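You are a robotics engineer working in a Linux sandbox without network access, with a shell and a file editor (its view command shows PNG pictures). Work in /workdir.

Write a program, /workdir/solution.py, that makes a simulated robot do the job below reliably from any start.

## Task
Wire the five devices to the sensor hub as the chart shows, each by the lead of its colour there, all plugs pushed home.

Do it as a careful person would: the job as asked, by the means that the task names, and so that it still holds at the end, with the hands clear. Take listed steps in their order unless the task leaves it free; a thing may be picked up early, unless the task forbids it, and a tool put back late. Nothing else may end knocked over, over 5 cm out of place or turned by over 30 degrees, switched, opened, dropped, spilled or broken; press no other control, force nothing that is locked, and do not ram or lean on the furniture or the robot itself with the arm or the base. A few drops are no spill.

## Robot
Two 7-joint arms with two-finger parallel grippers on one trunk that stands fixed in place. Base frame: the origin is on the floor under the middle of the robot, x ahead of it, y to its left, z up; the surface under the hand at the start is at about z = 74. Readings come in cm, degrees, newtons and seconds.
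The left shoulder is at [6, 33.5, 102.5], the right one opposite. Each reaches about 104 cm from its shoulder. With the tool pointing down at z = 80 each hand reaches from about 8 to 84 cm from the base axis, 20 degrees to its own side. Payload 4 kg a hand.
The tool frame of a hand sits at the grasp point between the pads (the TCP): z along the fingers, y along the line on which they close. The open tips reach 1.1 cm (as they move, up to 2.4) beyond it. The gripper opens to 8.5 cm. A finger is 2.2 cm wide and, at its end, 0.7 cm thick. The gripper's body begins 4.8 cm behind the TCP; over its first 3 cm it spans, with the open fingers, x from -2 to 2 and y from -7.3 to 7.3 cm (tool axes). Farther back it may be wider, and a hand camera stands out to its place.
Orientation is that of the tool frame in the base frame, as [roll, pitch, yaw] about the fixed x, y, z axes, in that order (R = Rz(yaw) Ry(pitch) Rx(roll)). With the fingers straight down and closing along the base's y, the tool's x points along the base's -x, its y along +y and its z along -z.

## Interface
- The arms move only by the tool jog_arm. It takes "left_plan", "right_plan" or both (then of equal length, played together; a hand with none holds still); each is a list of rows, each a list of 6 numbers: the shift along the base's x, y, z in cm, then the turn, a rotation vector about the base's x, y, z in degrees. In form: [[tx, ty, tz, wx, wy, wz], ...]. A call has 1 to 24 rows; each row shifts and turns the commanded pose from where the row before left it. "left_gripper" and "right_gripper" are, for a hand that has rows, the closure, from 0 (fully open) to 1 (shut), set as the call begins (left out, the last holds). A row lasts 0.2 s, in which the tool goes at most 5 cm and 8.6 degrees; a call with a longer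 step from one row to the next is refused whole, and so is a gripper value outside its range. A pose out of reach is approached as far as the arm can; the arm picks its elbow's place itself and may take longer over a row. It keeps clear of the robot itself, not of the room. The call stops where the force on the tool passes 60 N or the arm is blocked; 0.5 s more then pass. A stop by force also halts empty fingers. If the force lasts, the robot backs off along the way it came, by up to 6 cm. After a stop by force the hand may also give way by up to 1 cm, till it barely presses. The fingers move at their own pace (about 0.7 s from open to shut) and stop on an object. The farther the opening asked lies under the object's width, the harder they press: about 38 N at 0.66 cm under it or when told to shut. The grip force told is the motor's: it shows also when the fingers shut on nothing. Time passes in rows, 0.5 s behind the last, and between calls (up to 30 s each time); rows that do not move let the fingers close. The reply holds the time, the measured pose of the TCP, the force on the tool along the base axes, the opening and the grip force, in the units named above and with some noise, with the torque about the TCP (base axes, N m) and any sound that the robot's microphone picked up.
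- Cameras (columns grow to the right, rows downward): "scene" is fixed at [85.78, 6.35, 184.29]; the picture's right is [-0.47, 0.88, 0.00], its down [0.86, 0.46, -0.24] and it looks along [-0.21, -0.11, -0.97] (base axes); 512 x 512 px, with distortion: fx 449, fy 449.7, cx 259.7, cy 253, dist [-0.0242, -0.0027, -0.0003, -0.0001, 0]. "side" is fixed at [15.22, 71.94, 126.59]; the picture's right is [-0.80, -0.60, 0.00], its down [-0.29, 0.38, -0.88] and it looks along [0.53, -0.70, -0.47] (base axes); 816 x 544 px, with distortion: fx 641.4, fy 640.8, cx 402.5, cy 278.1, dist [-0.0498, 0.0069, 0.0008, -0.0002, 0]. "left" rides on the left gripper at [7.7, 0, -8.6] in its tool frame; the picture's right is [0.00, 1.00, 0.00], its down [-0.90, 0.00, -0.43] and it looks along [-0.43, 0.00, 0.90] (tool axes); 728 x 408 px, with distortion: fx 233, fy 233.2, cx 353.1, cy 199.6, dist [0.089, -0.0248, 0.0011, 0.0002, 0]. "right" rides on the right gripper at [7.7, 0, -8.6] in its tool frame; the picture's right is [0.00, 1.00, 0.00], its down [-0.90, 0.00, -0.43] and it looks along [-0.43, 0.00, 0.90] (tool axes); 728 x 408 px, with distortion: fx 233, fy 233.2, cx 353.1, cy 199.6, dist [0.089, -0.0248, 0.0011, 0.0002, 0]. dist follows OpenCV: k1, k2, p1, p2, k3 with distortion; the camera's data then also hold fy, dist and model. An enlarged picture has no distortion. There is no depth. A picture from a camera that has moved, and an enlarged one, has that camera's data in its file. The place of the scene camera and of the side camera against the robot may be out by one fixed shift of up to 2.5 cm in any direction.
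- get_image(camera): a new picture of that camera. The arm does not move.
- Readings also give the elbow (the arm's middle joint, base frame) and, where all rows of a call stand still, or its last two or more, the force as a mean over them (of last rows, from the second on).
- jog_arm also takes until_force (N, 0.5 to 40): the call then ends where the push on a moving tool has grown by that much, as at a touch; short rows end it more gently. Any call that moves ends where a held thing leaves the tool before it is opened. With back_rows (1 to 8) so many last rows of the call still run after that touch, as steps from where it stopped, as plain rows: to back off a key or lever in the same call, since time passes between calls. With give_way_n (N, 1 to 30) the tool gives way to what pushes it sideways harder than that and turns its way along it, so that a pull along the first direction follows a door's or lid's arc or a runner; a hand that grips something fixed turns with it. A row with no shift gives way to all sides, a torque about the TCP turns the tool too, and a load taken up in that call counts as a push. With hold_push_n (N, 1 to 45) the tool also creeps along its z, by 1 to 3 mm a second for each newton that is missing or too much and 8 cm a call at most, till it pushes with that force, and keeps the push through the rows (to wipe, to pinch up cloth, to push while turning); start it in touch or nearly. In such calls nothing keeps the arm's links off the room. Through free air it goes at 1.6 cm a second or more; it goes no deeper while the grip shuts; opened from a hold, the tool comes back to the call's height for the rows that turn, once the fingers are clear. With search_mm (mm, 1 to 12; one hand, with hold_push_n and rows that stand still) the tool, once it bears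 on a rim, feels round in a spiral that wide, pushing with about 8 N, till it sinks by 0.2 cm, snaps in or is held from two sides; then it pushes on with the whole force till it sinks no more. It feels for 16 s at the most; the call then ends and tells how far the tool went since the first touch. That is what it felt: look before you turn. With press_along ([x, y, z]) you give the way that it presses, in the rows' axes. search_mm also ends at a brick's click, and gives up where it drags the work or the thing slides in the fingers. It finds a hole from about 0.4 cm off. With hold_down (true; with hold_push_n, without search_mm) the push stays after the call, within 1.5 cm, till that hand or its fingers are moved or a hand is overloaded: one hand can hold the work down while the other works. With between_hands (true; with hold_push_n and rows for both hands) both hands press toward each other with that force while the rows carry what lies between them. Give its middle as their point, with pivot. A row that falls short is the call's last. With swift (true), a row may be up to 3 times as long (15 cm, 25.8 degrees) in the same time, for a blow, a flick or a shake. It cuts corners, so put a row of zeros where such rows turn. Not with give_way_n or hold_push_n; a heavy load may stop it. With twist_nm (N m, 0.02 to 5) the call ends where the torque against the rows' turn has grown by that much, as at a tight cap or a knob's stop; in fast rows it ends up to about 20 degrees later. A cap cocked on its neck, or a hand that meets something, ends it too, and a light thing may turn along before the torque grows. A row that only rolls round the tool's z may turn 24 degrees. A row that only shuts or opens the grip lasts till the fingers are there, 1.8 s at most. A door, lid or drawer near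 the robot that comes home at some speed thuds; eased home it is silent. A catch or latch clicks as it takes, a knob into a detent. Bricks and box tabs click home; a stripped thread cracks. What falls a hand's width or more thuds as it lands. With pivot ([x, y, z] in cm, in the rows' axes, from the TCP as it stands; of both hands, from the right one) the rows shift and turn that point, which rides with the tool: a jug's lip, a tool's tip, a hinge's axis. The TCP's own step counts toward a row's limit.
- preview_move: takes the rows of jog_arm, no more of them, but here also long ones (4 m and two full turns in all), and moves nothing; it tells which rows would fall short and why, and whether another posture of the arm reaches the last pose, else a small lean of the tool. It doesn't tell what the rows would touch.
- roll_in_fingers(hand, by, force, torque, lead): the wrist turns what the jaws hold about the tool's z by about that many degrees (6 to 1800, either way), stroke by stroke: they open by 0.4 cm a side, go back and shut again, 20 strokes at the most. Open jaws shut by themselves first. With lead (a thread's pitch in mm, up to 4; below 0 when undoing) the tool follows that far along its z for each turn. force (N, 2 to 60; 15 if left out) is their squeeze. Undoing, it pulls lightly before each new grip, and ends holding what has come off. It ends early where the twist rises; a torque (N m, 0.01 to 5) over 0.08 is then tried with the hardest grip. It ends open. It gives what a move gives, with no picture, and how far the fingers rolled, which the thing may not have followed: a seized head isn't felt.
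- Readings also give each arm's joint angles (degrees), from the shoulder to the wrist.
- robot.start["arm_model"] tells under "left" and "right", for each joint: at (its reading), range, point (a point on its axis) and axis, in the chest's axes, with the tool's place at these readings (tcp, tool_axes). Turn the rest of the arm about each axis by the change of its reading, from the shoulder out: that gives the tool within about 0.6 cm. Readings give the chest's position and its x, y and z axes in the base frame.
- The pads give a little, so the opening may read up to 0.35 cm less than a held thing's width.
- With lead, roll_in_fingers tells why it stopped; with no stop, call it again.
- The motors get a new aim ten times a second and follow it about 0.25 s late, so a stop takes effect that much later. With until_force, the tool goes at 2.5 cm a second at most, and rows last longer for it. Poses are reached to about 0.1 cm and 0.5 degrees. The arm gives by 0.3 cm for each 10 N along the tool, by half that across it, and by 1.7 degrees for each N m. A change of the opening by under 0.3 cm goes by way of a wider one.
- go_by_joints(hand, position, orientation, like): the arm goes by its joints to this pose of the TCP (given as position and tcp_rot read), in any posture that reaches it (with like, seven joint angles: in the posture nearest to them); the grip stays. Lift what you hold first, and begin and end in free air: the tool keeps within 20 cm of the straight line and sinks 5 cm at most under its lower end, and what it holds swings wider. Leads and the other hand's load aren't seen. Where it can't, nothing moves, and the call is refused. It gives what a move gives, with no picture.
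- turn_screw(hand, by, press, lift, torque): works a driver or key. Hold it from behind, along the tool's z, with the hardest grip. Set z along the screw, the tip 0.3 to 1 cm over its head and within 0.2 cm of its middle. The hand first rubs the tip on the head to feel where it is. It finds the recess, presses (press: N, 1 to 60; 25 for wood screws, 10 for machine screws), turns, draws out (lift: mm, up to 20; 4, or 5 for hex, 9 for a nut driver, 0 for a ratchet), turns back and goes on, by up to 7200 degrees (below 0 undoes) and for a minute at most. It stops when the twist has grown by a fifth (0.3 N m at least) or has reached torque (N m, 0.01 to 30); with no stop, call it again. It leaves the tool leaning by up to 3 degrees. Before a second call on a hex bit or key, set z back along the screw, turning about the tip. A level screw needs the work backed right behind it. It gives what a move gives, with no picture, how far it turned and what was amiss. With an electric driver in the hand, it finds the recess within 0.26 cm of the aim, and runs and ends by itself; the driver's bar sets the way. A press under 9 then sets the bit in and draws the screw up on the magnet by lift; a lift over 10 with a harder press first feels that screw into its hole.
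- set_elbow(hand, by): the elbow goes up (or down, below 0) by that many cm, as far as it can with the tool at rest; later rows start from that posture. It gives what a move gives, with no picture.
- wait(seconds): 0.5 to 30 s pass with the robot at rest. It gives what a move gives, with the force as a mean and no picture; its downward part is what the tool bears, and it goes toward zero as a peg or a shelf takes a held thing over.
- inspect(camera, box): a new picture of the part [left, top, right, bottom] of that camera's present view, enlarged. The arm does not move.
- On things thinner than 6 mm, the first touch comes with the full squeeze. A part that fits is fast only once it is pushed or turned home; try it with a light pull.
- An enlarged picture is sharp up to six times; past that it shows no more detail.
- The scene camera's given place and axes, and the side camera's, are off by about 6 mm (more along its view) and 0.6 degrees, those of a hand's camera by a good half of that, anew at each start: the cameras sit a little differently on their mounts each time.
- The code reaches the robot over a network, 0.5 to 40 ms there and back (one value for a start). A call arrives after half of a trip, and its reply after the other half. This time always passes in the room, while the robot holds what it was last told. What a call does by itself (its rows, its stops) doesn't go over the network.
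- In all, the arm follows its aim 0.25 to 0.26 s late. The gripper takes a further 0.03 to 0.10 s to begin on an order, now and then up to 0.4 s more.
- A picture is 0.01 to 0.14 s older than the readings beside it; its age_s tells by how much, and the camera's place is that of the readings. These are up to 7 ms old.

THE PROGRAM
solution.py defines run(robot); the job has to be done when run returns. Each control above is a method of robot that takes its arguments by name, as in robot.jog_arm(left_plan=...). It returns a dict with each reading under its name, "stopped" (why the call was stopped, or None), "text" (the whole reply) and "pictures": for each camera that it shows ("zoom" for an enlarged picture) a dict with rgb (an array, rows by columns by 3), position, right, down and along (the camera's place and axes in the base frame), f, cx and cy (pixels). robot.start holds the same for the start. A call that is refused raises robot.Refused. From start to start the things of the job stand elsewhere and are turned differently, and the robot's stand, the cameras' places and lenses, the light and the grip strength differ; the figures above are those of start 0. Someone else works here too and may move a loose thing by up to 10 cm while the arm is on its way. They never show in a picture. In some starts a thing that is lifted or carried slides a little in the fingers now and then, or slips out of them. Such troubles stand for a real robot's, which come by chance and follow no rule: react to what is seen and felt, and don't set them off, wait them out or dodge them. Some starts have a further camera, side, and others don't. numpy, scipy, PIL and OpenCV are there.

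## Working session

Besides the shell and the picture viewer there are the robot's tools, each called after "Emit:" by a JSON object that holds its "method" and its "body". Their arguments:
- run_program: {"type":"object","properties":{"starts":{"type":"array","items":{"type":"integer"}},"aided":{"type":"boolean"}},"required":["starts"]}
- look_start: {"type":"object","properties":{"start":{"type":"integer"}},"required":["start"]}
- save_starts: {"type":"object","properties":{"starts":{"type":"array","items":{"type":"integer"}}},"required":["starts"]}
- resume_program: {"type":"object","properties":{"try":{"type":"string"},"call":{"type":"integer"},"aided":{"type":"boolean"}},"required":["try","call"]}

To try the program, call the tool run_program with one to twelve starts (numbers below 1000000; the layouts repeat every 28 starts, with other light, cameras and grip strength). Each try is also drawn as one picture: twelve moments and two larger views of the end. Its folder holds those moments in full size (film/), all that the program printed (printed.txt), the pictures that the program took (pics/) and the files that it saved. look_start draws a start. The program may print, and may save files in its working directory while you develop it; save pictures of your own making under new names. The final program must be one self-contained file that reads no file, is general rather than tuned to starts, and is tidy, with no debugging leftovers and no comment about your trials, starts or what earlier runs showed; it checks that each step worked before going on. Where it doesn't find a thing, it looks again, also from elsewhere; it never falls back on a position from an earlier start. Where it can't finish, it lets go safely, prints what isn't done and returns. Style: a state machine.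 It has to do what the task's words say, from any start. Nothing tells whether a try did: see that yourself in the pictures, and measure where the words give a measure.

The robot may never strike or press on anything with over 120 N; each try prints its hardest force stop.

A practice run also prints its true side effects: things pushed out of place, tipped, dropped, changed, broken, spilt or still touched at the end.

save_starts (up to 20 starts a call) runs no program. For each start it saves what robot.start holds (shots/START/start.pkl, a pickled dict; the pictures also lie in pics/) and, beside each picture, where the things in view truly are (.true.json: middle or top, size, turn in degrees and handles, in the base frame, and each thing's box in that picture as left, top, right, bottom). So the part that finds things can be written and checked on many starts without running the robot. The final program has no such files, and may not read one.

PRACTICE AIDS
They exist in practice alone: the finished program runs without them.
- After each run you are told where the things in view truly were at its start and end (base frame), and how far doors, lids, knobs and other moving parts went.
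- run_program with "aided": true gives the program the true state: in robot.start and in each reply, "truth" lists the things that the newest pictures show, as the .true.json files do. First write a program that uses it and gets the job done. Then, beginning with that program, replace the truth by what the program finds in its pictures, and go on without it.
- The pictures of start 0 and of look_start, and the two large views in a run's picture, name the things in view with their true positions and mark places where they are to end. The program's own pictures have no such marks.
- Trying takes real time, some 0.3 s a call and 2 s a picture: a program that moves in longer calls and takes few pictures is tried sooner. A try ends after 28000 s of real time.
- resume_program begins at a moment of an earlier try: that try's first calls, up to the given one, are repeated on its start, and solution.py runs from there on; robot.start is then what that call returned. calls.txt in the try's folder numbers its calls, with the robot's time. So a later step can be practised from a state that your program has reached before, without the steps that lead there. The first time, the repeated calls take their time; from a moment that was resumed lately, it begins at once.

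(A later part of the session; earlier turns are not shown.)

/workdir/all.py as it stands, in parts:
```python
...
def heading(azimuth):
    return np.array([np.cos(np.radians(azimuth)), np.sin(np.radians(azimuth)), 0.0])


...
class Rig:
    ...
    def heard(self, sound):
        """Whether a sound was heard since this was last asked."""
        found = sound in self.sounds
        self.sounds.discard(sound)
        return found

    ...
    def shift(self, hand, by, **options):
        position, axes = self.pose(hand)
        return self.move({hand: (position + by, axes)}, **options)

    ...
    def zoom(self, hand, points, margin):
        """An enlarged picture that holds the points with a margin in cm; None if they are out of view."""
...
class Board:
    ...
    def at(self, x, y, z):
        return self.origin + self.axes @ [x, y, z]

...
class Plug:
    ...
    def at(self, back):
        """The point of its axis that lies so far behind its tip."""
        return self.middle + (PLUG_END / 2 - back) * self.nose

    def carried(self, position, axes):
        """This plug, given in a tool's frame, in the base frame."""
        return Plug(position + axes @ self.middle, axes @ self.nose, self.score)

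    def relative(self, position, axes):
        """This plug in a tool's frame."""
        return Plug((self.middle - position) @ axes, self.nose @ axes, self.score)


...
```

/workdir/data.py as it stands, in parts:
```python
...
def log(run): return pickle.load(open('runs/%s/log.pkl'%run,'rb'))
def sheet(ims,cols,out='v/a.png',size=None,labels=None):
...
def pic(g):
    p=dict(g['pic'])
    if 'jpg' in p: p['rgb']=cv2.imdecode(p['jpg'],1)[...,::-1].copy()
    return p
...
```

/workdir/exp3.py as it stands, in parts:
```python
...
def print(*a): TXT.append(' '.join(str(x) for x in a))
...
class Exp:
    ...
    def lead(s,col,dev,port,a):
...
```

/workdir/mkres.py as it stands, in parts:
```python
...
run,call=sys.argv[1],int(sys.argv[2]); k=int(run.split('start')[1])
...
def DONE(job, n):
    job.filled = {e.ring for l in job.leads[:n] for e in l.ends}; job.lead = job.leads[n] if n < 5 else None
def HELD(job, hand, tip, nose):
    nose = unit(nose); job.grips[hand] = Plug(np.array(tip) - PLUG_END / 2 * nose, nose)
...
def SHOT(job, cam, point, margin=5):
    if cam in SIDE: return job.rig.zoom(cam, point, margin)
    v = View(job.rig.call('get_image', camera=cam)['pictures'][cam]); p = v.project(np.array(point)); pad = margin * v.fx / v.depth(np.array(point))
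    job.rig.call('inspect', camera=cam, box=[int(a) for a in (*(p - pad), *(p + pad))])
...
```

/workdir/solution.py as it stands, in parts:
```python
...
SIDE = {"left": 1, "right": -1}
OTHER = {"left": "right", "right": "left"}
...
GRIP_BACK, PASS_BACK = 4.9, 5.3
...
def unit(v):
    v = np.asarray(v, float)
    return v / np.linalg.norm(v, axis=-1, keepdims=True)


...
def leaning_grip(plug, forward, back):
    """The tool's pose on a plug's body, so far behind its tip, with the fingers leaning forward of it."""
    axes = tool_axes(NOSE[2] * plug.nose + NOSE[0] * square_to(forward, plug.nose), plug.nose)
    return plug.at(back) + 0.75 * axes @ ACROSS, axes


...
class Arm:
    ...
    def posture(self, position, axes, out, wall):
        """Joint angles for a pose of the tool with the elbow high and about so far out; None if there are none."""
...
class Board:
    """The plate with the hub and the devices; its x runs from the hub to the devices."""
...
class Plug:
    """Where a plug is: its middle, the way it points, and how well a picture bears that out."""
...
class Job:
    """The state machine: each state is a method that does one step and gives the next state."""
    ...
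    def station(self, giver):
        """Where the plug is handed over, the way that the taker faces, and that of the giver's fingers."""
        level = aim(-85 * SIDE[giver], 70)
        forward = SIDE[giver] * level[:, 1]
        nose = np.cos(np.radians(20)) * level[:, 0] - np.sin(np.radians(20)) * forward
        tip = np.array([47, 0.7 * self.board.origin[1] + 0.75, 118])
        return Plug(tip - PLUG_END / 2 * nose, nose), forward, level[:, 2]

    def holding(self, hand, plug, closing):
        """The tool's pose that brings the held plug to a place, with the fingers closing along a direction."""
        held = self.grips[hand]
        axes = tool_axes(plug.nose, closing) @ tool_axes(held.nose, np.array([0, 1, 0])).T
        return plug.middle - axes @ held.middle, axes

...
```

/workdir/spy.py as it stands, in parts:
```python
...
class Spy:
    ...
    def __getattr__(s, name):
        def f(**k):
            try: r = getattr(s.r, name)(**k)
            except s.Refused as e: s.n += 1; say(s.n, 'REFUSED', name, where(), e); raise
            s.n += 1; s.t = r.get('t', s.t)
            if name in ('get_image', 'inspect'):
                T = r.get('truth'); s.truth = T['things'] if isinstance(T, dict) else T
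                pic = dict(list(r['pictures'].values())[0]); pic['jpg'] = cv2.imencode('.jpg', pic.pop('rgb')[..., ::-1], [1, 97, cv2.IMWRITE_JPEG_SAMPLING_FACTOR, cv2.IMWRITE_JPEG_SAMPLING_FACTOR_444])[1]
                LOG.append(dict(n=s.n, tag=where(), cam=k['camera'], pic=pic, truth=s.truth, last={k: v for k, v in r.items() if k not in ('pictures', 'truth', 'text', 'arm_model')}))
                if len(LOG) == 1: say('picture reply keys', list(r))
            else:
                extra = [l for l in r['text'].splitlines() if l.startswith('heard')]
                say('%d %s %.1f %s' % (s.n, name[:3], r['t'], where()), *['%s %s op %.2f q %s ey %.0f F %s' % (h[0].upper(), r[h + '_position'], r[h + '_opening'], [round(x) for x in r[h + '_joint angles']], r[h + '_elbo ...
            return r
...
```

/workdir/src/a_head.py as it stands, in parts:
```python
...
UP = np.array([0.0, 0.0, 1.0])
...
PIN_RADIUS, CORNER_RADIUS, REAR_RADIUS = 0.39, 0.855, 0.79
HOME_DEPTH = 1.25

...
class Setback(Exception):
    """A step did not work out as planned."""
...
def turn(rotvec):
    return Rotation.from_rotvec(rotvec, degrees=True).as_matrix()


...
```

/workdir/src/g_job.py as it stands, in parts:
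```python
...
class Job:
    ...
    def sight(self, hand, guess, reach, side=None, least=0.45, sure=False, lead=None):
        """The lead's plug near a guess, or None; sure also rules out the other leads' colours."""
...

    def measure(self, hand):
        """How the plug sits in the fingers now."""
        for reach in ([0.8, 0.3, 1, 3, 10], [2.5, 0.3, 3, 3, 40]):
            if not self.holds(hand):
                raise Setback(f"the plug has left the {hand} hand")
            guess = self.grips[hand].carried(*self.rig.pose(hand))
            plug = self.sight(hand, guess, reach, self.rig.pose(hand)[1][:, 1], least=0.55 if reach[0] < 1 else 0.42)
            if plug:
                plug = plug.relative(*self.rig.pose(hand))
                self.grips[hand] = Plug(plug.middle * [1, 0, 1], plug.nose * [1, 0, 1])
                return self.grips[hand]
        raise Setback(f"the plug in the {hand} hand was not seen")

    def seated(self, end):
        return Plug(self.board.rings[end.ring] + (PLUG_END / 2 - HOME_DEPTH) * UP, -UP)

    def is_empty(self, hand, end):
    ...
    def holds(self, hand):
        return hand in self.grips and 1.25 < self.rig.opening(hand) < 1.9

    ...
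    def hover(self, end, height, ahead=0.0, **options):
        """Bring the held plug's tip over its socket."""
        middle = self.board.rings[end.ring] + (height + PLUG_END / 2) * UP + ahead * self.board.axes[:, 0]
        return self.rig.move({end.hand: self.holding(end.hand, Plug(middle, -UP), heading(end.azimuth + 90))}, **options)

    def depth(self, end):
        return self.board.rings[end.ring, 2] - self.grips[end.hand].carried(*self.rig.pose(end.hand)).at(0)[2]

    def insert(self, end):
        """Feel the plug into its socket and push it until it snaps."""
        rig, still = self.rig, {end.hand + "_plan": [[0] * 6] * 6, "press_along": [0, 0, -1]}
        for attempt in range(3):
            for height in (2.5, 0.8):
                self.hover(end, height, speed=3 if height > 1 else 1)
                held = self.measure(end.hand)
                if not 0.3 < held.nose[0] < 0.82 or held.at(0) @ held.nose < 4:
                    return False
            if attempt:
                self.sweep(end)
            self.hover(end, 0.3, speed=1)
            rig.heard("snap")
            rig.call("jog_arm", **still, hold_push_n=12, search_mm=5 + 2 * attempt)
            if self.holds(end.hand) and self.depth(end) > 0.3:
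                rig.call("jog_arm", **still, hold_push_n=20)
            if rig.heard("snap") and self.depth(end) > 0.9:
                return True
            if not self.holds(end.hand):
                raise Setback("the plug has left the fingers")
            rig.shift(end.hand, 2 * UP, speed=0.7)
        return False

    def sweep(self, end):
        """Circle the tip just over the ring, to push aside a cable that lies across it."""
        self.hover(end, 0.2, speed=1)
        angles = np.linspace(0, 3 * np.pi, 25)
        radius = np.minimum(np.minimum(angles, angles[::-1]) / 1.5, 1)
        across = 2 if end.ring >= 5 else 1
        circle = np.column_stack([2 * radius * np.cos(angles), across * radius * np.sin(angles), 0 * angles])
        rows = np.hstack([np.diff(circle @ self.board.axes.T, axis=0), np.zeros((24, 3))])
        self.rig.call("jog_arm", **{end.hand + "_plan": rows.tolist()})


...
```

View /workdir/v/a.png

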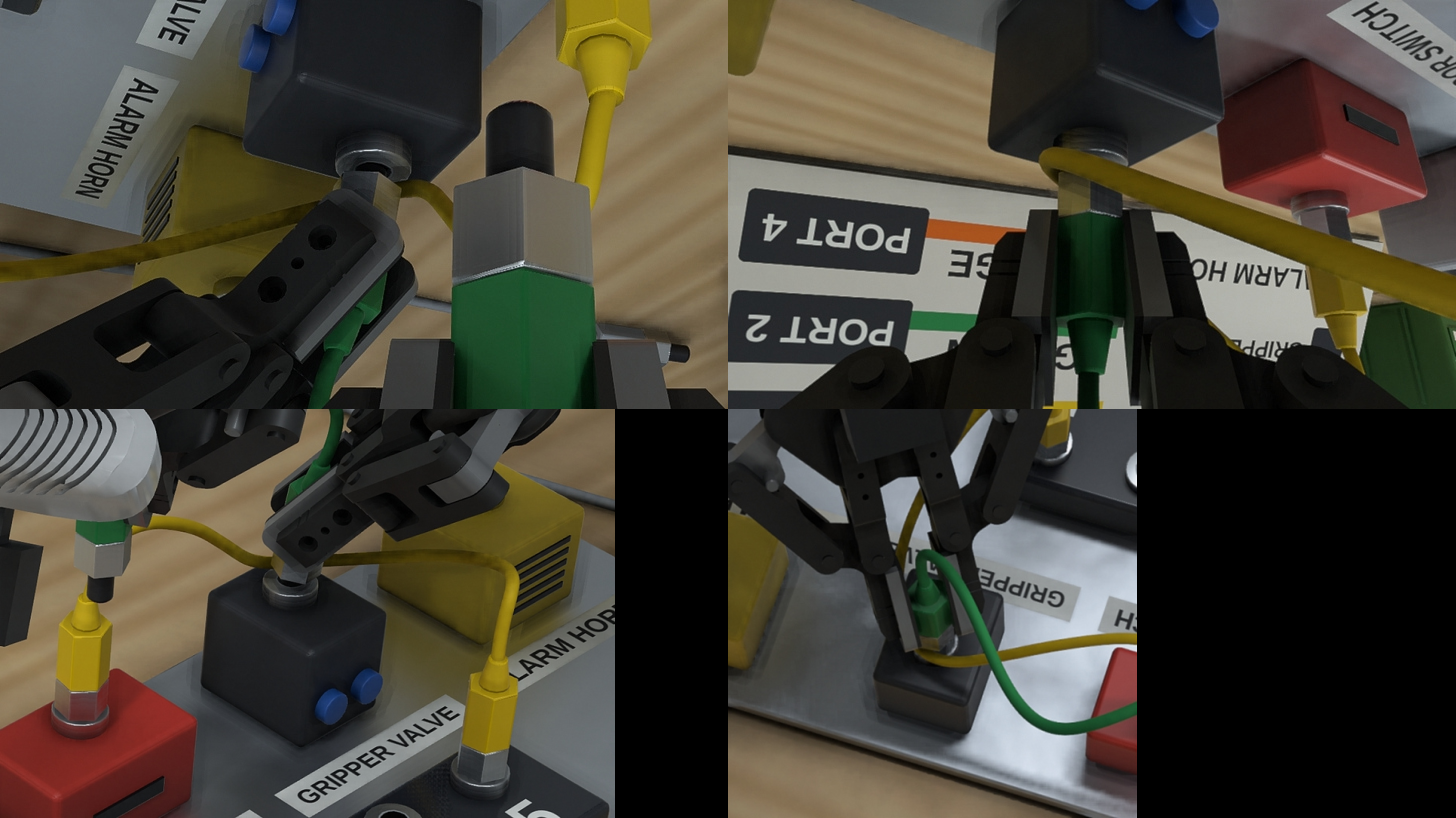

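```bash
cd /workdir; python - <<'E'
import re,glob,numpy as np,collections
D=collections.defaultdict(list)
for f in glob.glob('runs/01[789]_start*/log.txt'):
    L=open(f).read().splitlines()
    for i,l in enumerate(L):
        m=re.match(r'\s+(\d+) fit (\w+):\d+>(\w+):\d+ (\w) (\w+) score (\S+) col (\w+).*err \[(.*?)\]',l)
        if m: D[(m[2],m[3],m[5])].append((float(m[6]),np.linalg.norm([float(v) for v in m[8].split()])))
for k in sorted(D):
    a=np.array(D[k]); ok=a[a[:,1]<.7,0]; bad=a[a[:,1]>=.7,0]
    print(k,len(a),'ok min/10/50',np.percentile(ok,[0,10,50]).round(2) if len(ok) else '', 'bad',len(bad),np.sort(bad)[::-1][:5] if len(bad) else '')
E
```

```text
('catch', 'calm', 'black') 50 ok min/10/50 [0.72 0.74 0.77] bad 0 
('catch', 'calm', 'green') 50 ok min/10/50 [0.74 0.76 0.78] bad 0 
('catch', 'calm', 'grey') 51 ok min/10/50 [0.61 0.62 0.66] bad 0 
('catch', 'calm', 'orange') 50 ok min/10/50 [0.71 0.75 0.77] bad 0 
('catch', 'calm', 'yellow') 50 ok min/10/50 [0.74 0.76 0.78] bad 0 
('catch', 'sight', 'black') 50 ok min/10/50 [0.7  0.72 0.75] bad 1 [0.76]
('catch', 'sight', 'green') 50 ok min/10/50 [0.73 0.75 0.77] bad 1 [0.79]
('catch', 'sight', 'grey') 50 ok min/10/50 [0.64 0.66 0.7 ] bad 1 [0.71]
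('catch', 'sight', 'orange') 50 ok min/10/50 [0.71 0.73 0.77] bad 0 
('catch', 'sight', 'yellow') 50 ok min/10/50 [0.71 0.75 0.78] bad 0 
('check', 'sight', 'black') 57 ok min/10/50 [0.48 0.51 0.53] bad 0 
('check', 'sight', 'green') 83 ok min/10/50 [0.3  0.36 0.47] bad 13 [0.39 0.39 0.38 0.37 0.37]
('check', 'sight', 'grey') 48 ok min/10/50 [0.47 0.48 0.52] bad 0 
('check', 'sight', 'orange') 52 ok min/10/50 [0.39 0.57 0.59] bad 0 
('check', 'sight', 'yellow') 52 ok min/10/50 [0.46 0.57 0.6 ] bad 0 
('hand_over', 'measure', 'black') 50 ok min/10/50 [0.64 0.68 0.72] bad 0 
('hand_over', 'measure', 'green') 51 ok min/10/50 [0.64 0.69 0.73] bad 1 [0.55]
('hand_over', 'measure', 'grey') 51 ok min/10/50 [0.58 0.61 0.64] bad 0 
('hand_over', 'measure', 'orange') 50 ok min/10/50 [0.65 0.7  0.74] bad 0 
('hand_over', 'measure', 'yellow') 50 ok min/10/50 [0.68 0.72 0.75] bad 0 
('hand_over', 'sight', 'black') 25 ok min/10/50 [0.5  0.51 0.54] bad 0 
('hand_over', 'sight', 'green') 25 ok min/10/50 [0.53 0.55 0.59] bad 0 
('hand_over', 'sight', 'grey') 25 ok min/10/50 [0.35 0.41 0.48] bad 0 
('hand_over', 'sight', 'orange') 25 ok min/10/50 [0.54 0.58 0.6 ] bad 0 
('hand_over', 'sight', 'yellow') 25 ok min/10/50 [0.58 0.59 0.61] bad 0 
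('pick', 'lying', 'black') 52 ok min/10/50 [0.6  0.64 0.67] bad 0 
('pick', 'lying', 'green') 51 ok min/10/50 [0.69 0.72 0.73] bad 0 
('pick', 'lying', 'grey') 55 ok min/10/50 [0.58 0.6  0.63] bad 0 
('pick', 'lying', 'orange') 50 ok min/10/50 [0.6  0.69 0.74] bad 0 
('pick', 'lying', 'yellow') 61 ok min/10/50 [0.73 0.74 0.76] bad 0 
('plug_in', 'insert', 'black') 101 ok min/10/50 [0.55 0.59 0.65] bad 0 
('plug_in', 'insert', 'green') 112 ok min/10/50 [0.54 0.58 0.66] bad 0 
('plug_in', 'insert', 'grey') 100 ok min/10/50 [0.53 0.58 0.62] bad 2 [0.49 0.44]
('plug_in', 'insert', 'orange') 100 ok min/10/50 [0.61 0.65 0.68] bad 0 
('plug_in', 'insert', 'yellow') 102 ok min/10/50 [0.6  0.65 0.69] bad 0 
('seek', 'sight', 'black') 89 ok min/10/50 [0.64 0.67 0.71] bad 62 [0.74 0.73 0.73 0.7  0.69]
('seek', 'sight', 'green') 25 ok min/10/50 [0.64 0.7  0.73] bad 0 
('seek', 'sight', 'grey') 288 ok min/10/50 [0.55 0.57 0.62] bad 263 [0.5  0.5  0.49 0.49 0.48]
('seek', 'sight', 'orange') 33 ok min/10/50 [0.57 0.64 0.68] bad 8 [0.42 0.23 0.23 0.22 0.21]
('seek', 'sight', 'yellow') 59 ok min/10/50 [0.65 0.67 0.71] bad 30 [0.56 0.4  0.4  0.4  0.39]
('unplug', 'sight', 'grey') 2 ok min/10/50 [0.57 0.57 0.57] bad 0 
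('unplug', 'sight', 'orange') 1 ok min/10/50 [0.61 0.61 0.61] bad 0 
```

```bash
cd /workdir && python - <<'E'
from data import *
S=pickle.load(open('shots/44/start.pkl','rb'))
class R: start=S
j=Job(R); j.board=Board([47.8,7.47,78.26],0.1); j.rig.wall=7.47-61.5
for holder in SIDE:
    hand=OTHER[holder]
    top,forward,_=j.station(hand)
    for tip,nose in (([2.4,0,5],[.57,0,.82]),([2.2,0,4.2],[.57,0,.82]),([1.9,0,4.4],[.45,0,.87]),([2.8,0,4.4],[.7,0,.7])):
        nose=unit(nose); j.grips={holder:Plug(np.array(tip)-2.8*nose,nose)}
        goal=j.holding(holder,top,np.cross(top.nose,forward)); lg=leaning_grip(top,forward,PASS_BACK)
        a=j.rig.arm[holder]
        print(holder,goal[0],goal[1][:,2],goal[1][:,0],lg[0],lg[1][:,2],[None if (p:=a.posture(*goal,out,j.rig.wall)) is None else p.round() for out in (45,42)])
E
sed -n '/^163 /,/^168 /p' runs/019_start44/log.txt | cut -c1-200; grep -n "catch:96[0-3]" runs/019_start44/log.txt | head -3; sed -n 955,966p runs/019_start44/solution.py
```

```text
left [ 49.84   7.39 122.55] [-0.83 -0.13 -0.54] [ 0.55 -0.33 -0.77] [ 48.26   7.67 122.92] [ 0.23 -0.35 -0.91] [None, None]
left [ 49.28   7.23 121.96] [-0.83 -0.13 -0.54] [ 0.55 -0.33 -0.77] [ 48.26   7.67 122.92] [ 0.23 -0.35 -0.91] [None, None]
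left [ 49.07   7.3  122.11] [-0.75 -0.17 -0.64] [ 0.65 -0.31 -0.69] [ 48.26   7.67 122.92] [ 0.23 -0.35 -0.91] [None, None]
left [ 49.92   7.23 122.13] [-0.92 -0.07 -0.4 ] [ 0.39 -0.35 -0.85] [ 48.26   7.67 122.92] [ 0.23 -0.35 -0.91] [None, None]
right [ 49.84   4.56 122.55] [-0.83  0.13 -0.54] [ 0.55  0.33 -0.77] [ 48.26   4.29 122.92] [ 0.23  0.35 -0.91] [None, None]
right [ 49.28   4.73 121.96] [-0.83  0.13 -0.54] [ 0.55  0.33 -0.77] [ 48.26   4.29 122.92] [ 0.23  0.35 -0.91] [None, None]
right [ 49.07   4.66 122.11] [-0.75  0.17 -0.64] [ 0.65  0.31 -0.69] [ 48.26   4.29 122.92] [ 0.23  0.35 -0.91] [None, None]
right [ 49.92   4.73 122.13] [-0.92  0.07 -0.4 ] [ 0.39  0.35 -0.85] [ 48.26   4.29 122.92] [ 0.23  0.35 -0.91] [None, None]
163 jog 304.1 catch:961 L [47.85, 13.54, 112.02] op 1.49 q [-49, 14, -97, 104, 42, 53, 128] ey 40 F [0, 0, -1] 
!!! catch: a place is out of the left hand's reach
164 wai 305.4 recover:1070 
165 jog 306.3 catch:960>rest:1186 R [49.94, -22.52, 102.32] op 3.22 q [-25, 35, -67, 84, 32, 82, 112] ey -44 F [0, 0, 1] 
166 jog 307.6 catch:961 L [47.86, 13.55, 112.0] op 1.49 q [-49, 14, -97, 104, 42, 53, 128] ey 40 F [0, 0, 0] 
!!! catch: a place is out of the left hand's reach
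167 wai 308.9 recover:1070 
168 jog 309.9 catch:960>rest:1186 R [49.81, -22.56, 102.21] op 3.22 q [-25, 35, -67, 84, 32, 82, 113] ey -44 F [1, 0, -1] 
49:51 jog 72.5 catch:963 L [46.74, 12.93, 121.71] op 5.96 q [-61, 32, -76, 95, -41, 64, 72] ey 53 F [0, 0, 0] 
123:114 jog 177.7 catch:963 R [46.47, -1.24, 120.94] op 6.01 q [-40, 22, -58, 103, -66, 56, 88] ey -43 F [-1, 0, 0] 
180:161 jog 299.5 catch:960>rest:1186 R [49.9, -22.55, 102.22] op 3.22 q [-25, 35, -67, 84, 32, 82, 113] ey -44 F [0, 0, 0] 
        rig, (holder,) = self.rig, self.grips
        hand, side = OTHER[holder], -SIDE[holder]
        top, forward, _ = self.station(hand)
        goal = self.holding(holder, top, np.cross(top.nose, forward))
        if np.linalg.norm(goal[0] - rig.pose(holder)[0]) > 3:
            self.rest(hand)
            rig.shift(holder, max(112 - rig.pose(holder)[0][2], 0) * UP, speed=2, ease=2)
            rig.reach({holder: goal}, speed=2, ease=4)
        rig.grip(hand, 6)
        rig.travel(hand, np.array([51, top.at(0)[1] + 10 * side, 103]), aim(-15 * side, LEAN - 5), 47)
        guess, forward = Plug(top.at(0) + [5.6, -5.6 * side, -22.8], -UP), heading(-25 * side)
        plug = self.sight(hand, guess, [1.5, 3, 3, 12, 12])
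```

```bash
cd /workdir && python - <<'E'
s=open('src/g_job.py').read()
s=s.replace("goal = self.holding(holder, top, np.cross(top.nose, forward))","goal = self.holding(holder, top, np.cross(forward, top.nose))")
a=s.index('    def measure(self, hand):'); b=s.index('    def seated(self, end):')
s=s[:a]+'''    def measure(self, hand):
        """How the plug sits in the fingers now."""
        if not self.holds(hand):
            raise Setback(f"the plug has left the {hand} hand")
        pose = self.rig.pose(hand)
        guess, closing = self.grips[hand].carried(*pose), pose[1][:, 1]
        plug = self.sight(hand, guess, [0.8, 0.3, 1, 3, 10], closing, least=0.42)
        if not plug or plug.score < 0.57:
            plug = self.sight(hand, guess, [2.5, 0.3, 3, 3, 40], closing, least=plug.score if plug else 0.45) or plug
        if not plug:
            raise Setback(f"the plug in the {hand} hand was not seen")
        plug = plug.relative(*pose)
        self.grips[hand] = Plug(plug.middle * [1, 0, 1], plug.nose * [1, 0, 1])
        return self.grips[hand]

'''+s[b:]
a=s.index('    def insert(self, end):'); b=s.index('    def sweep(self, end):')
s=s[:a]+'''    def insert(self, end):
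        """Put the plug into its socket, feeling for the hole if it meets the rim, and push until it snaps."""
        for attempt in range(4):
            for height in (2.5, 0.8):
                self.hover(end, height, speed=3 if height > 1 else 1)
                held = self.measure(end.hand)
                if not 0.3 < held.nose[0] < 0.82 or held.at(0) @ held.nose < 4:
                    return False
            if attempt > 1:
                self.sweep(end)
            self.hover(end, 0.3, speed=1)
            self.rig.heard("snap")
            if self.push(end, 6) < ENTERED:
                self.push(end, 10, search_mm=4 + attempt)
            if self.depth(end) > ENTERED and self.push(end, 20) > 0.9 and self.rig.heard("snap"):
                return True
            self.rig.shift(end.hand, 2 * UP, speed=0.7)
        return False

    def push(self, end, force, **options):
        """Press the held plug down with a force; gives its depth in the socket."""
        self.rig.call("jog_arm", **{end.hand + "_plan": [[0] * 6] * 6}, hold_push_n=force, press_along=[0, 0, -1], **options)
        if not self.holds(end.hand):
            raise Setback("the plug has left the fingers")
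        return self.depth(end)

'''+s[b:]
open('src/g_job.py','w').write(s)
s=open('src/a_head.py').read()
s=s.replace("HOME_DEPTH = 1.25","ENTERED, HOME_DEPTH = 0.4, 1.25      # how far the tip is in its socket")
open('src/a_head.py','w').write(s)
s=open('spy.py').read()
s=s.replace("(r['stopped'] or '')[:70]","(r['stopped'] or '')[:260 if 'search_mm' in k else 90]")
open('spy.py','w').write(s)
E
cat > r1.py <<'E'
def GO(job, spy):
    DONE(job, 1); HELD(job, 'right', [2.31, 0, 4.21], [.62, 0, .78]); HELD(job, 'left', [2.4, 0, 5], [.57, 0, .82]); rig = job.rig
    end = job.lead.ends[0]; ring = job.board.rings[8].copy()
    for off, tilt in (((0, 0), 0), ((.1, 0), 0), ((0, .1), 0), ((-.2, 0), 0), ((0, -.2), 0), ((.25, .25), 0), ((-.1, .1), 0), ((0, 0), 3), ((0, 0), -3), ((0, 0), 5)):
        if spy.n > 135:
            job.hover(end, 0.8, speed=1); job.measure('right')
        job.board.rings[8] = ring + [*off, 0]
        g = job.grips['right']; n = turn([0, tilt, 0]) @ g.nose; job.grips['right'] = Plug(g.at(0) - 2.8 * n, n)
        job.hover(end, 0.3, speed=1); rig.heard('snap'); t0 = spy.t
        d = [job.push(end, 6)]
        if d[0] < ENTERED: d.append(job.push(end, 10, search_mm=4))
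        if job.depth(end) > ENTERED: d.append(job.push(end, 20))
        snap = rig.heard('snap'); rig.zoom('right', ring, 3)
        T = [t for t in spy.truth if t['name'] == 'green plug' and abs(t['centre'][1] + 2.5) < 2][0]
        print(off, tilt, np.round(d, 2), snap, '%.0fs' % (spy.t - t0), T['centre'], T['tilt'], 'nose %.2f' % g.nose[0])
        job.board.rings[8] = ring; job.grips['right'] = g
        rig.shift('right', 2.5 * UP, speed=0.7)
E
python mkres.py 019_start44 133 r1.py
```

```text
(no output)
```

Emit:
{"method": "resume_program", "body": {"try": "019_start44", "call": 133, "aided": true}}

```text
start 44: the program ran to its end; ended at 319 s after 73 calls; force stops 0; side effects: sw green lead a is still touched; sw green lead b is still touched; picture: runs/022_start44/film.png
truly, at the start (base frame, cm): grey lead middle [60.1, -21.3, 74.3]; grey plug middle [43.0, -24.5, 74.7], turned -157.0 degrees; grey plug middle [77.2, -18.2, 74.7], turned -154.0 degrees; black lead middle [60.0, -37.7, 74.3]; black plug middle [43.2, -42.3, 74.7], turned -151.0 degrees; black plug middle [76.8, -33.2, 74.7], turned -151.0 degrees; yellow lead middle [63.5, 41.4, 74.3]; yellow plug middle [46.1, 40.9, 74.7], turned -166.0 degrees; yellow plug middle [80.9, 41.9, 74.7], turned -157.0 degrees; green lead middle [62.7, -27.1, 74.3]; green plug middle [45.7, -30.9, 74.7], turned -154.0 degrees; green plug middle [79.7, -23.4, 74.7], turned -154.0 degrees; orange lead middle [73.1, 44.6, 74.3]; orange plug middle [55.8, 46.4, 74.7], turned -174.0 degrees; orange plug middle [90.4, 42.8, 74.7], turned -164.0 degrees
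truly, at the end (base frame, cm): grey lead middle [60.1, -21.3, 74.3]; grey plug middle [43.0, -24.5, 74.7], turned -166.0 degrees; grey plug middle [77.2, -18.2, 74.7], turned -158.0 degrees; black lead middle [60.0, -37.7, 74.3]; black plug middle [43.2, -42.3, 74.7], turned -151.0 degrees; black plug middle [76.8, -33.2, 74.7], turned -151.0 degrees; yellow lead middle [55.0, -0.4, 83.5]; yellow plug middle [47.9, -0.9, 79.8], turned -81.0 degrees; yellow plug middle [57.9, 7.5, 80.6], turned -40.0 degrees; green lead middle [54.4, 6.8, 94.3]; green plug middle [48.5, 13.4, 95.6], turned 79.0 degrees; green plug middle [57.6, -2.6, 82.9], turned 5.0 degrees; orange lead middle [73.1, 44.6, 74.3]; orange plug middle [55.8, 46.4, 74.7], turned -173.0 degrees; orange plug middle [90.4, 42.8, 74.7], turned -163.0 degrees; wiring chart middle [81.0, 12.1, 87.3], turned -76.0 degrees
138 221 (0, 0) 0 [0.5  1.18] False 3s [57.9, -2.5, 81.6] 1 nose 0.62
145 230 (0.1, 0) 0 [0.49 1.11] False 4s [57.9, -2.4, 81.4] 2 nose 0.62
152 238 (0, 0.1) 0 [0.65 0.96] False 3s [58.0, -2.4, 81.6] 3 nose 0.65
160 253 (-0.2, 0) 0 [0.11 0.81 0.91] False 10s [58.0, -2.5, 81.6] 2 nose 0.67
168 263 (0, -0.2) 0 [0.17 0.86 0.96] False 6s [57.9, -2.5, 81.6] 1 nose 0.70
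177 284 (0.25, 0.25) 0 [0.14 0.8  0.93] False 15s [57.9, -2.5, 81.6] 1 nose 0.62
184 292 (-0.1, 0.1) 0 [0.52 0.97] False 4s [57.9, -2.4, 81.6] 2 nose 0.62
191 301 (0, 0) 3 [0.49 0.92] False 3s [57.9, -2.5, 81.6] 1 nose 0.63
198 309 (0, 0) -3 [0.52 0.94] False 4s [58.0, -2.4, 81.6] 4 nose 0.66
205 317 (0, 0) 5 [0.52 0.95] False 4s [57.7, -2.6, 81.6] 5 nose 0.68
206 319 end: filled 2 setbacks 0
```

```bash
cd /workdir; python - <<'E'
from data import *
L=log('022_start44'); K=[g for g in L if g['n'] in (138,145,152,160,168,177)]
L1=log('021_start44')
a=pic(L1[0])['rgb'][100:260,260:500]; b=pic(L1[1])['rgb'][90:250,240:480]; c=pic(L1[3])['rgb']; print(c.shape); c=c[150:310,270:510]
sheet([pic(g)['rgb'][60:350,180:550] for g in K]+[a,b,c],3,size=(520,380),labels=[g['n'] for g in K]+['l','r','side'])
E
```

```text
(542, 816, 3)
```

View /workdir/v/a.png

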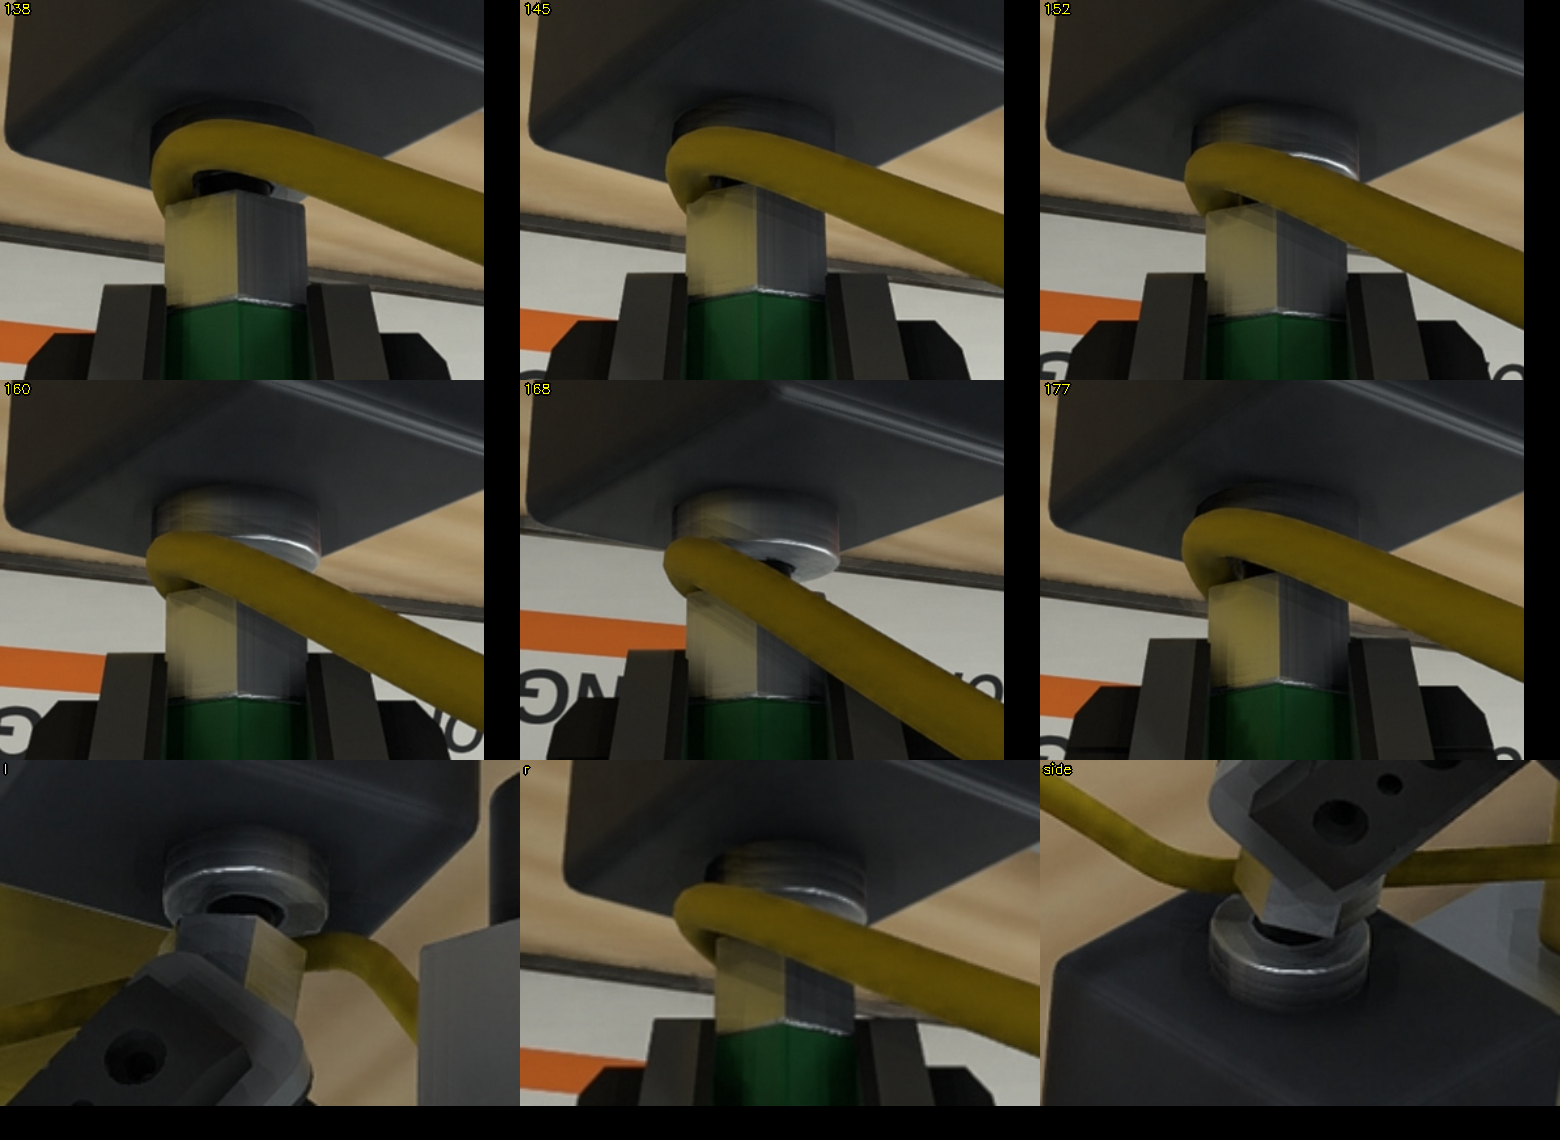

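```bash
cd /workdir; cat > r1.py <<'E'
def GO(job, spy):
    DONE(job, 1); HELD(job, 'right', [2.31, 0, 4.21], [.62, 0, .78]); HELD(job, 'left', [2.4, 0, 5], [.57, 0, .82]); rig = job.rig
    end = job.lead.ends[0]; ring = job.board.rings[8].copy()
    def tryit(tag):
        job.hover(end, 0.3, speed=1); rig.heard('snap')
        d = [job.push(end, 6)]
        if d[0] < ENTERED: d.append(job.push(end, 10, search_mm=4))
        if job.depth(end) > ENTERED: d.append(job.push(end, 20))
        snap = rig.heard('snap'); rig.zoom('right', ring, 3)
        T = [t for t in spy.truth if t['name'] == 'green plug' and abs(t['centre'][1] + 2.5) < 2][0]
        print(tag, np.round(d, 2), snap, T['centre'], T['tilt'])
        rig.shift('right', 5 * UP, speed=0.7); job.measure('right'); SHOT(job, 'side', ring, 9)
    tryit('plain')
    for az, far in ((-50, 0), (-50, 3.5), (130, 3.5), (0, 3.5), (180, 3.5)):
        way = heading(az); job.hover(end, 4); rig.shift('right', -2.5 * way); rig.shift('right', -3.85 * UP, speed=1)
        rig.shift('right', (2.5 + far) * way, speed=1); SHOT(job, 'side', ring, 9)
        job.hover(end, 0.15, speed=1); rig.zoom('right', ring, 4)
        tryit((az, far))
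E
python mkres.py 019_start44 133 r1.py
```

```text
(no output)
```

Emit:
{"method": "resume_program", "body": {"try": "019_start44", "call": 133, "aided": true}}

```text
start 44: the program ran to its end; ended at 299 s after 89 calls; force stops 0; side effects: sw green lead a is still touched; sw green lead b is still touched; picture: runs/023_start44/film.png
truly, at the start (base frame, cm): grey lead middle [60.1, -21.3, 74.3]; grey plug middle [43.0, -24.5, 74.7], turned -157.0 degrees; grey plug middle [77.2, -18.2, 74.7], turned -154.0 degrees; black lead middle [60.0, -37.7, 74.3]; black plug middle [43.2, -42.3, 74.7], turned -151.0 degrees; black plug middle [76.8, -33.2, 74.7], turned -151.0 degrees; yellow lead middle [63.5, 41.4, 74.3]; yellow plug middle [46.1, 40.9, 74.7], turned -166.0 degrees; yellow plug middle [80.9, 41.9, 74.7], turned -157.0 degrees; green lead middle [62.7, -27.1, 74.3]; green plug middle [45.7, -30.9, 74.7], turned -154.0 degrees; green plug middle [79.7, -23.4, 74.7], turned -154.0 degrees; orange lead middle [73.1, 44.6, 74.3]; orange plug middle [55.8, 46.4, 74.7], turned -174.0 degrees; orange plug middle [90.4, 42.8, 74.7], turned -164.0 degrees
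truly, at the end (base frame, cm): grey lead middle [60.1, -21.3, 74.3]; grey plug middle [43.0, -24.5, 74.7], turned -166.0 degrees; grey plug middle [77.2, -18.2, 74.7], turned -158.0 degrees; black lead middle [60.0, -37.7, 74.3]; black plug middle [43.2, -42.3, 74.7], turned -151.0 degrees; black plug middle [76.8, -33.2, 74.7], turned -151.0 degrees; yellow lead middle [55.4, -0.8, 82.8]; yellow plug middle [48.0, -0.9, 79.8], turned -81.0 degrees; yellow plug middle [57.9, 7.4, 80.7], turned -39.0 degrees; green lead middle [55.2, 7.3, 95.4]; green plug middle [48.5, 13.4, 95.6], turned 79.0 degrees; green plug middle [57.8, -2.5, 85.0], turned 5.0 degrees; orange lead middle [73.1, 44.6, 74.3]; orange plug middle [55.8, 46.4, 74.7], turned -173.0 degrees; orange plug middle [90.4, 42.8, 74.7], turned -163.0 degrees; wiring chart middle [81.0, 12.1, 87.3], turned -76.0 degrees
138 221 plain [0.47 1.1 ] False [57.9, -2.4, 81.6] 1
154 235 (-50, 0) [0.64 1.33] True [57.9, -2.5, 81.2] 0
170 250 (-50, 3.5) [0.58 1.33] True [57.9, -2.5, 81.2] 0
186 266 (130, 3.5) [0.52 1.32] True [57.9, -2.5, 81.2] 1
202 281 (0, 3.5) [0.51 1.34] True [57.9, -2.5, 81.2] 1
218 296 (180, 3.5) [0.62 1.35] True [57.9, -2.5, 81.2] 0
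222 298 end: filled 2 setbacks 0
```

```bash
cd /workdir; python - <<'E'
from data import *
L=log('023_start44'); K=[g for g in L if g['cam']=='side' and g['pic']['f']>800]; R=[g for g in L if g['n'] in (138,150,154,166,170)]
print([g['n'] for g in L])
sheet([pic(g)['rgb'] for g in K]+[pic(g)['rgb'] for g in R],4,size=(400,270),labels=[g['n'] for g in K+R])
E
```

```text
[138, 140, 141, 142, 147, 148, 150, 154, 156, 157, 158, 163, 164, 166, 170, 172, 173, 174, 179, 180, 182, 186, 188, 189, 190, 195, 196, 198, 202, 204, 205, 206, 211, 212, 214, 218, 220, 221, 222]
```

View /workdir/v/a.png

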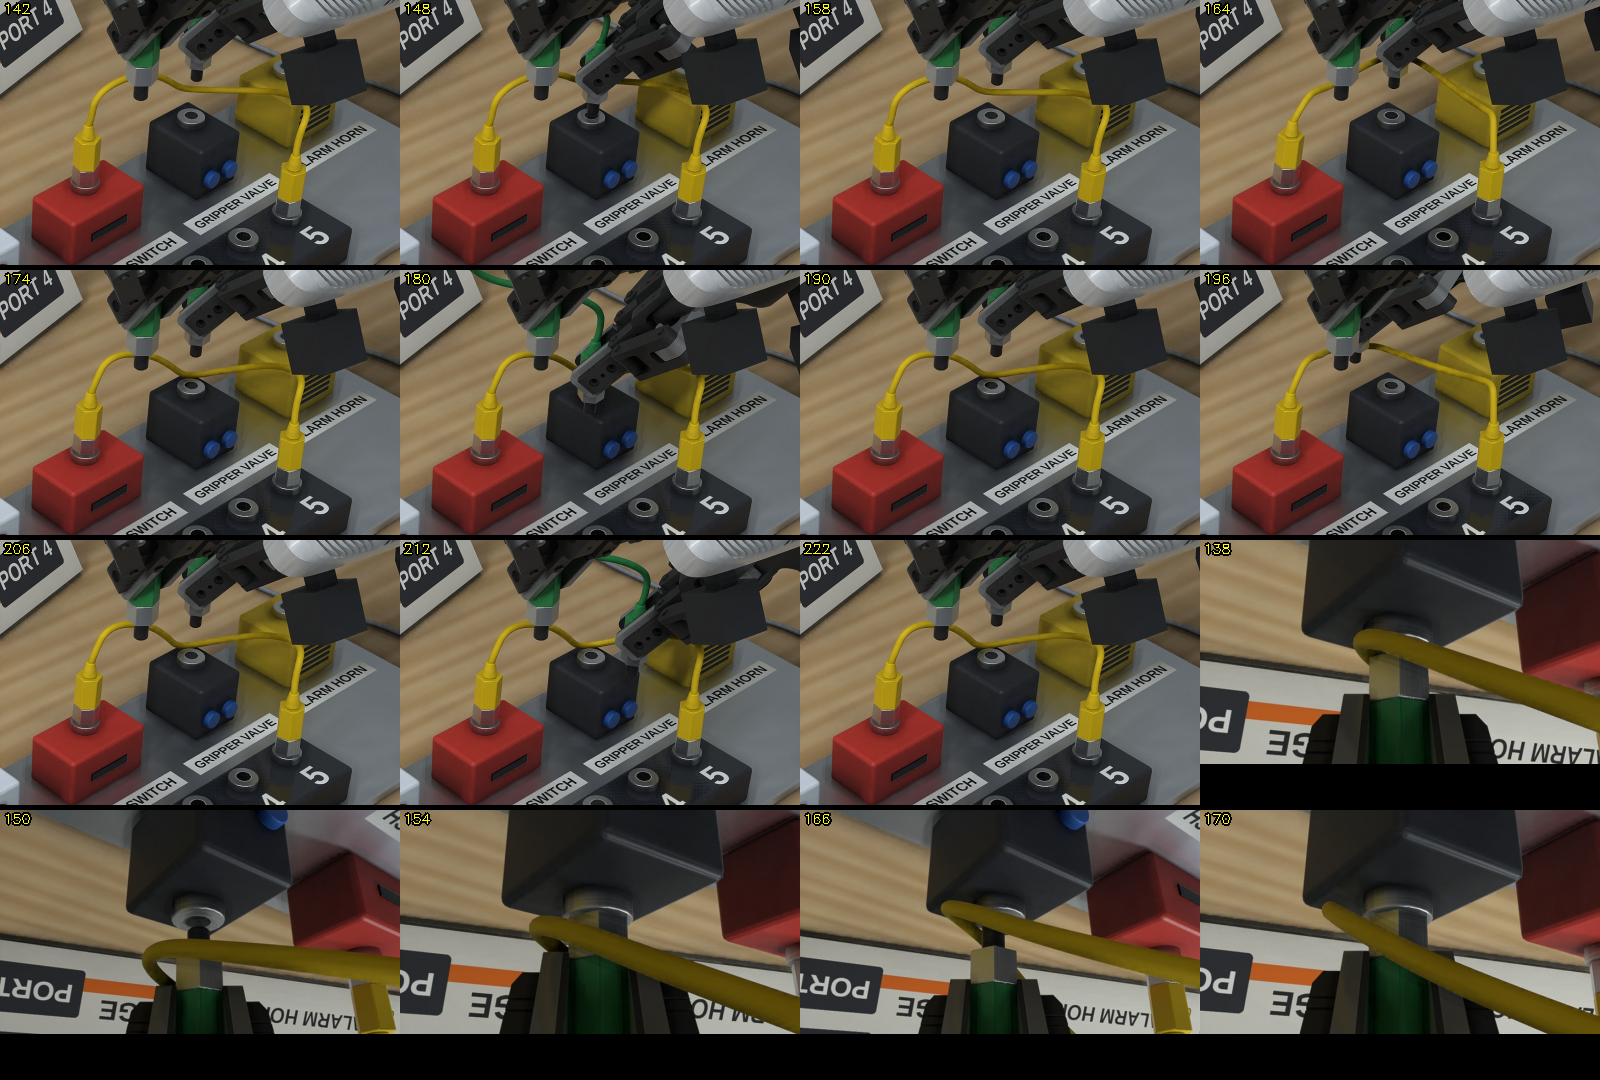

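```bash
cd /workdir && python - <<'E'
from data import *
ims=[];lab=[]
for d in sorted(glob.glob('runs/01[789]_start*'))[:24]:
    L=pickle.load(open(d+'/log.pkl','rb')); K=[g for g in L if g.get('row')==3 and 'insert' in g['tag']]
    if not K: continue
    g=K[0]; T=[t for t in g['truth'] if t['name']=='yellow lead']; ring=np.round(g['fit'][0]-[0,0,5.3],1)
    c=(np.array(T[0]['corners'])-ring).round(1) if T else None
    print(d[5:],None if c is None else [p.tolist() for p in c if np.hypot(*p[:2])<7], None if c is None else (np.array(T[0]['centre'])-ring).round(1))
    ims.append(pic(K[1])['rgb'][:300,150:600]); lab.append(d[5:])
sheet(ims,6,size=(270,180),labels=lab)
E
```

```text
017_start0 [[0.7, 1.3, 3.6], [-4.5, -2.8, 2.8]] [-2.9  1.9  4.4]
017_start1 [[-0.8, 1.6, 5.6], [-5.6, -3.0, 2.5]] [-3.9  1.9  4.8]
017_start15 [[-5.4, -3.1, 3.2]] [-3.8  2.2  5.1]
017_start2 [[-0.1, 2.0, 4.7], [-5.2, -2.6, 2.9]] [-3.2  2.4  4.7]
017_start27 [[0.7, 1.6, 3.6], [-4.5, -2.6, 2.6]] [-3.   2.1  4.3]
017_start3 [[1.1, 1.5, 4.2], [-4.6, -2.5, 2.8]] [-2.5  2.1  4.5]
017_start4 [[0.2, 1.8, 3.7], [-4.9, -2.9, 2.5]] [-3.3  2.   4.1]
017_start5 [[-5.2, -3.4, 2.9]] [-3.7  1.9  4.8]
017_start6 [[-4.8, -3.0, 2.7]] [-3.2  2.2  4.6]
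017_start7 [[-5.8, -2.8, 2.9]] [-3.8  2.2  5. ]
017_start8 [[0.7, 1.8, 3.8], [-4.3, -2.4, 2.6]] [-2.8  2.3  4.5]
017_start9 [[0.9, 1.9, 3.9], [-4.2, -2.3, 2.7]] [-2.7  2.4  4.4]
018_start10 [[1.2, 1.7, 4.3], [-4.4, -2.3, 2.9]] [-2.4  2.3  4.6]
019_start39 [[0.8, 1.8, 3.8], [-4.3, -2.4, 2.6]] [-2.8  2.3  4.4]
019_start41 [[-0.1, 1.9, 4.8], [-5.2, -3.0, 2.6]] [-3.2  2.   4.4]
019_start42 [[1.1, 1.7, 4.1], [-4.1, -2.4, 3.0]] [-2.6  2.2  4.7]
019_start44 [[1.1, 1.9, 3.9], [-4.1, -2.2, 2.5]] [-2.5  2.4  4.3]
019_start45 [[1.0, 1.4, 3.9], [-4.4, -2.6, 2.9]] [-2.7  2.1  4.5]
019_start46 [[0.8, 2.0, 4.1], [-4.4, -2.5, 2.5]] [-2.9  2.2  4.2]
019_start47 [[-5.1, -3.5, 2.7]] [-3.7  1.8  4.7]
019_start48 [[1.3, 1.4, 4.5], [-4.0, -2.8, 3.1]] [-2.4  2.1  4.7]
019_start49 [[-5.4, -3.3, 2.9]] [-3.8  2.   4.7]
019_start50 [[0.7, 0.8, 3.4], [-4.6, -3.4, 2.8]] [-2.9  1.5  4.3]
019_start51 [[1.1, 1.9, 4.0], [-4.5, -2.1, 2.9]] [-2.5  2.4  4.5]
```

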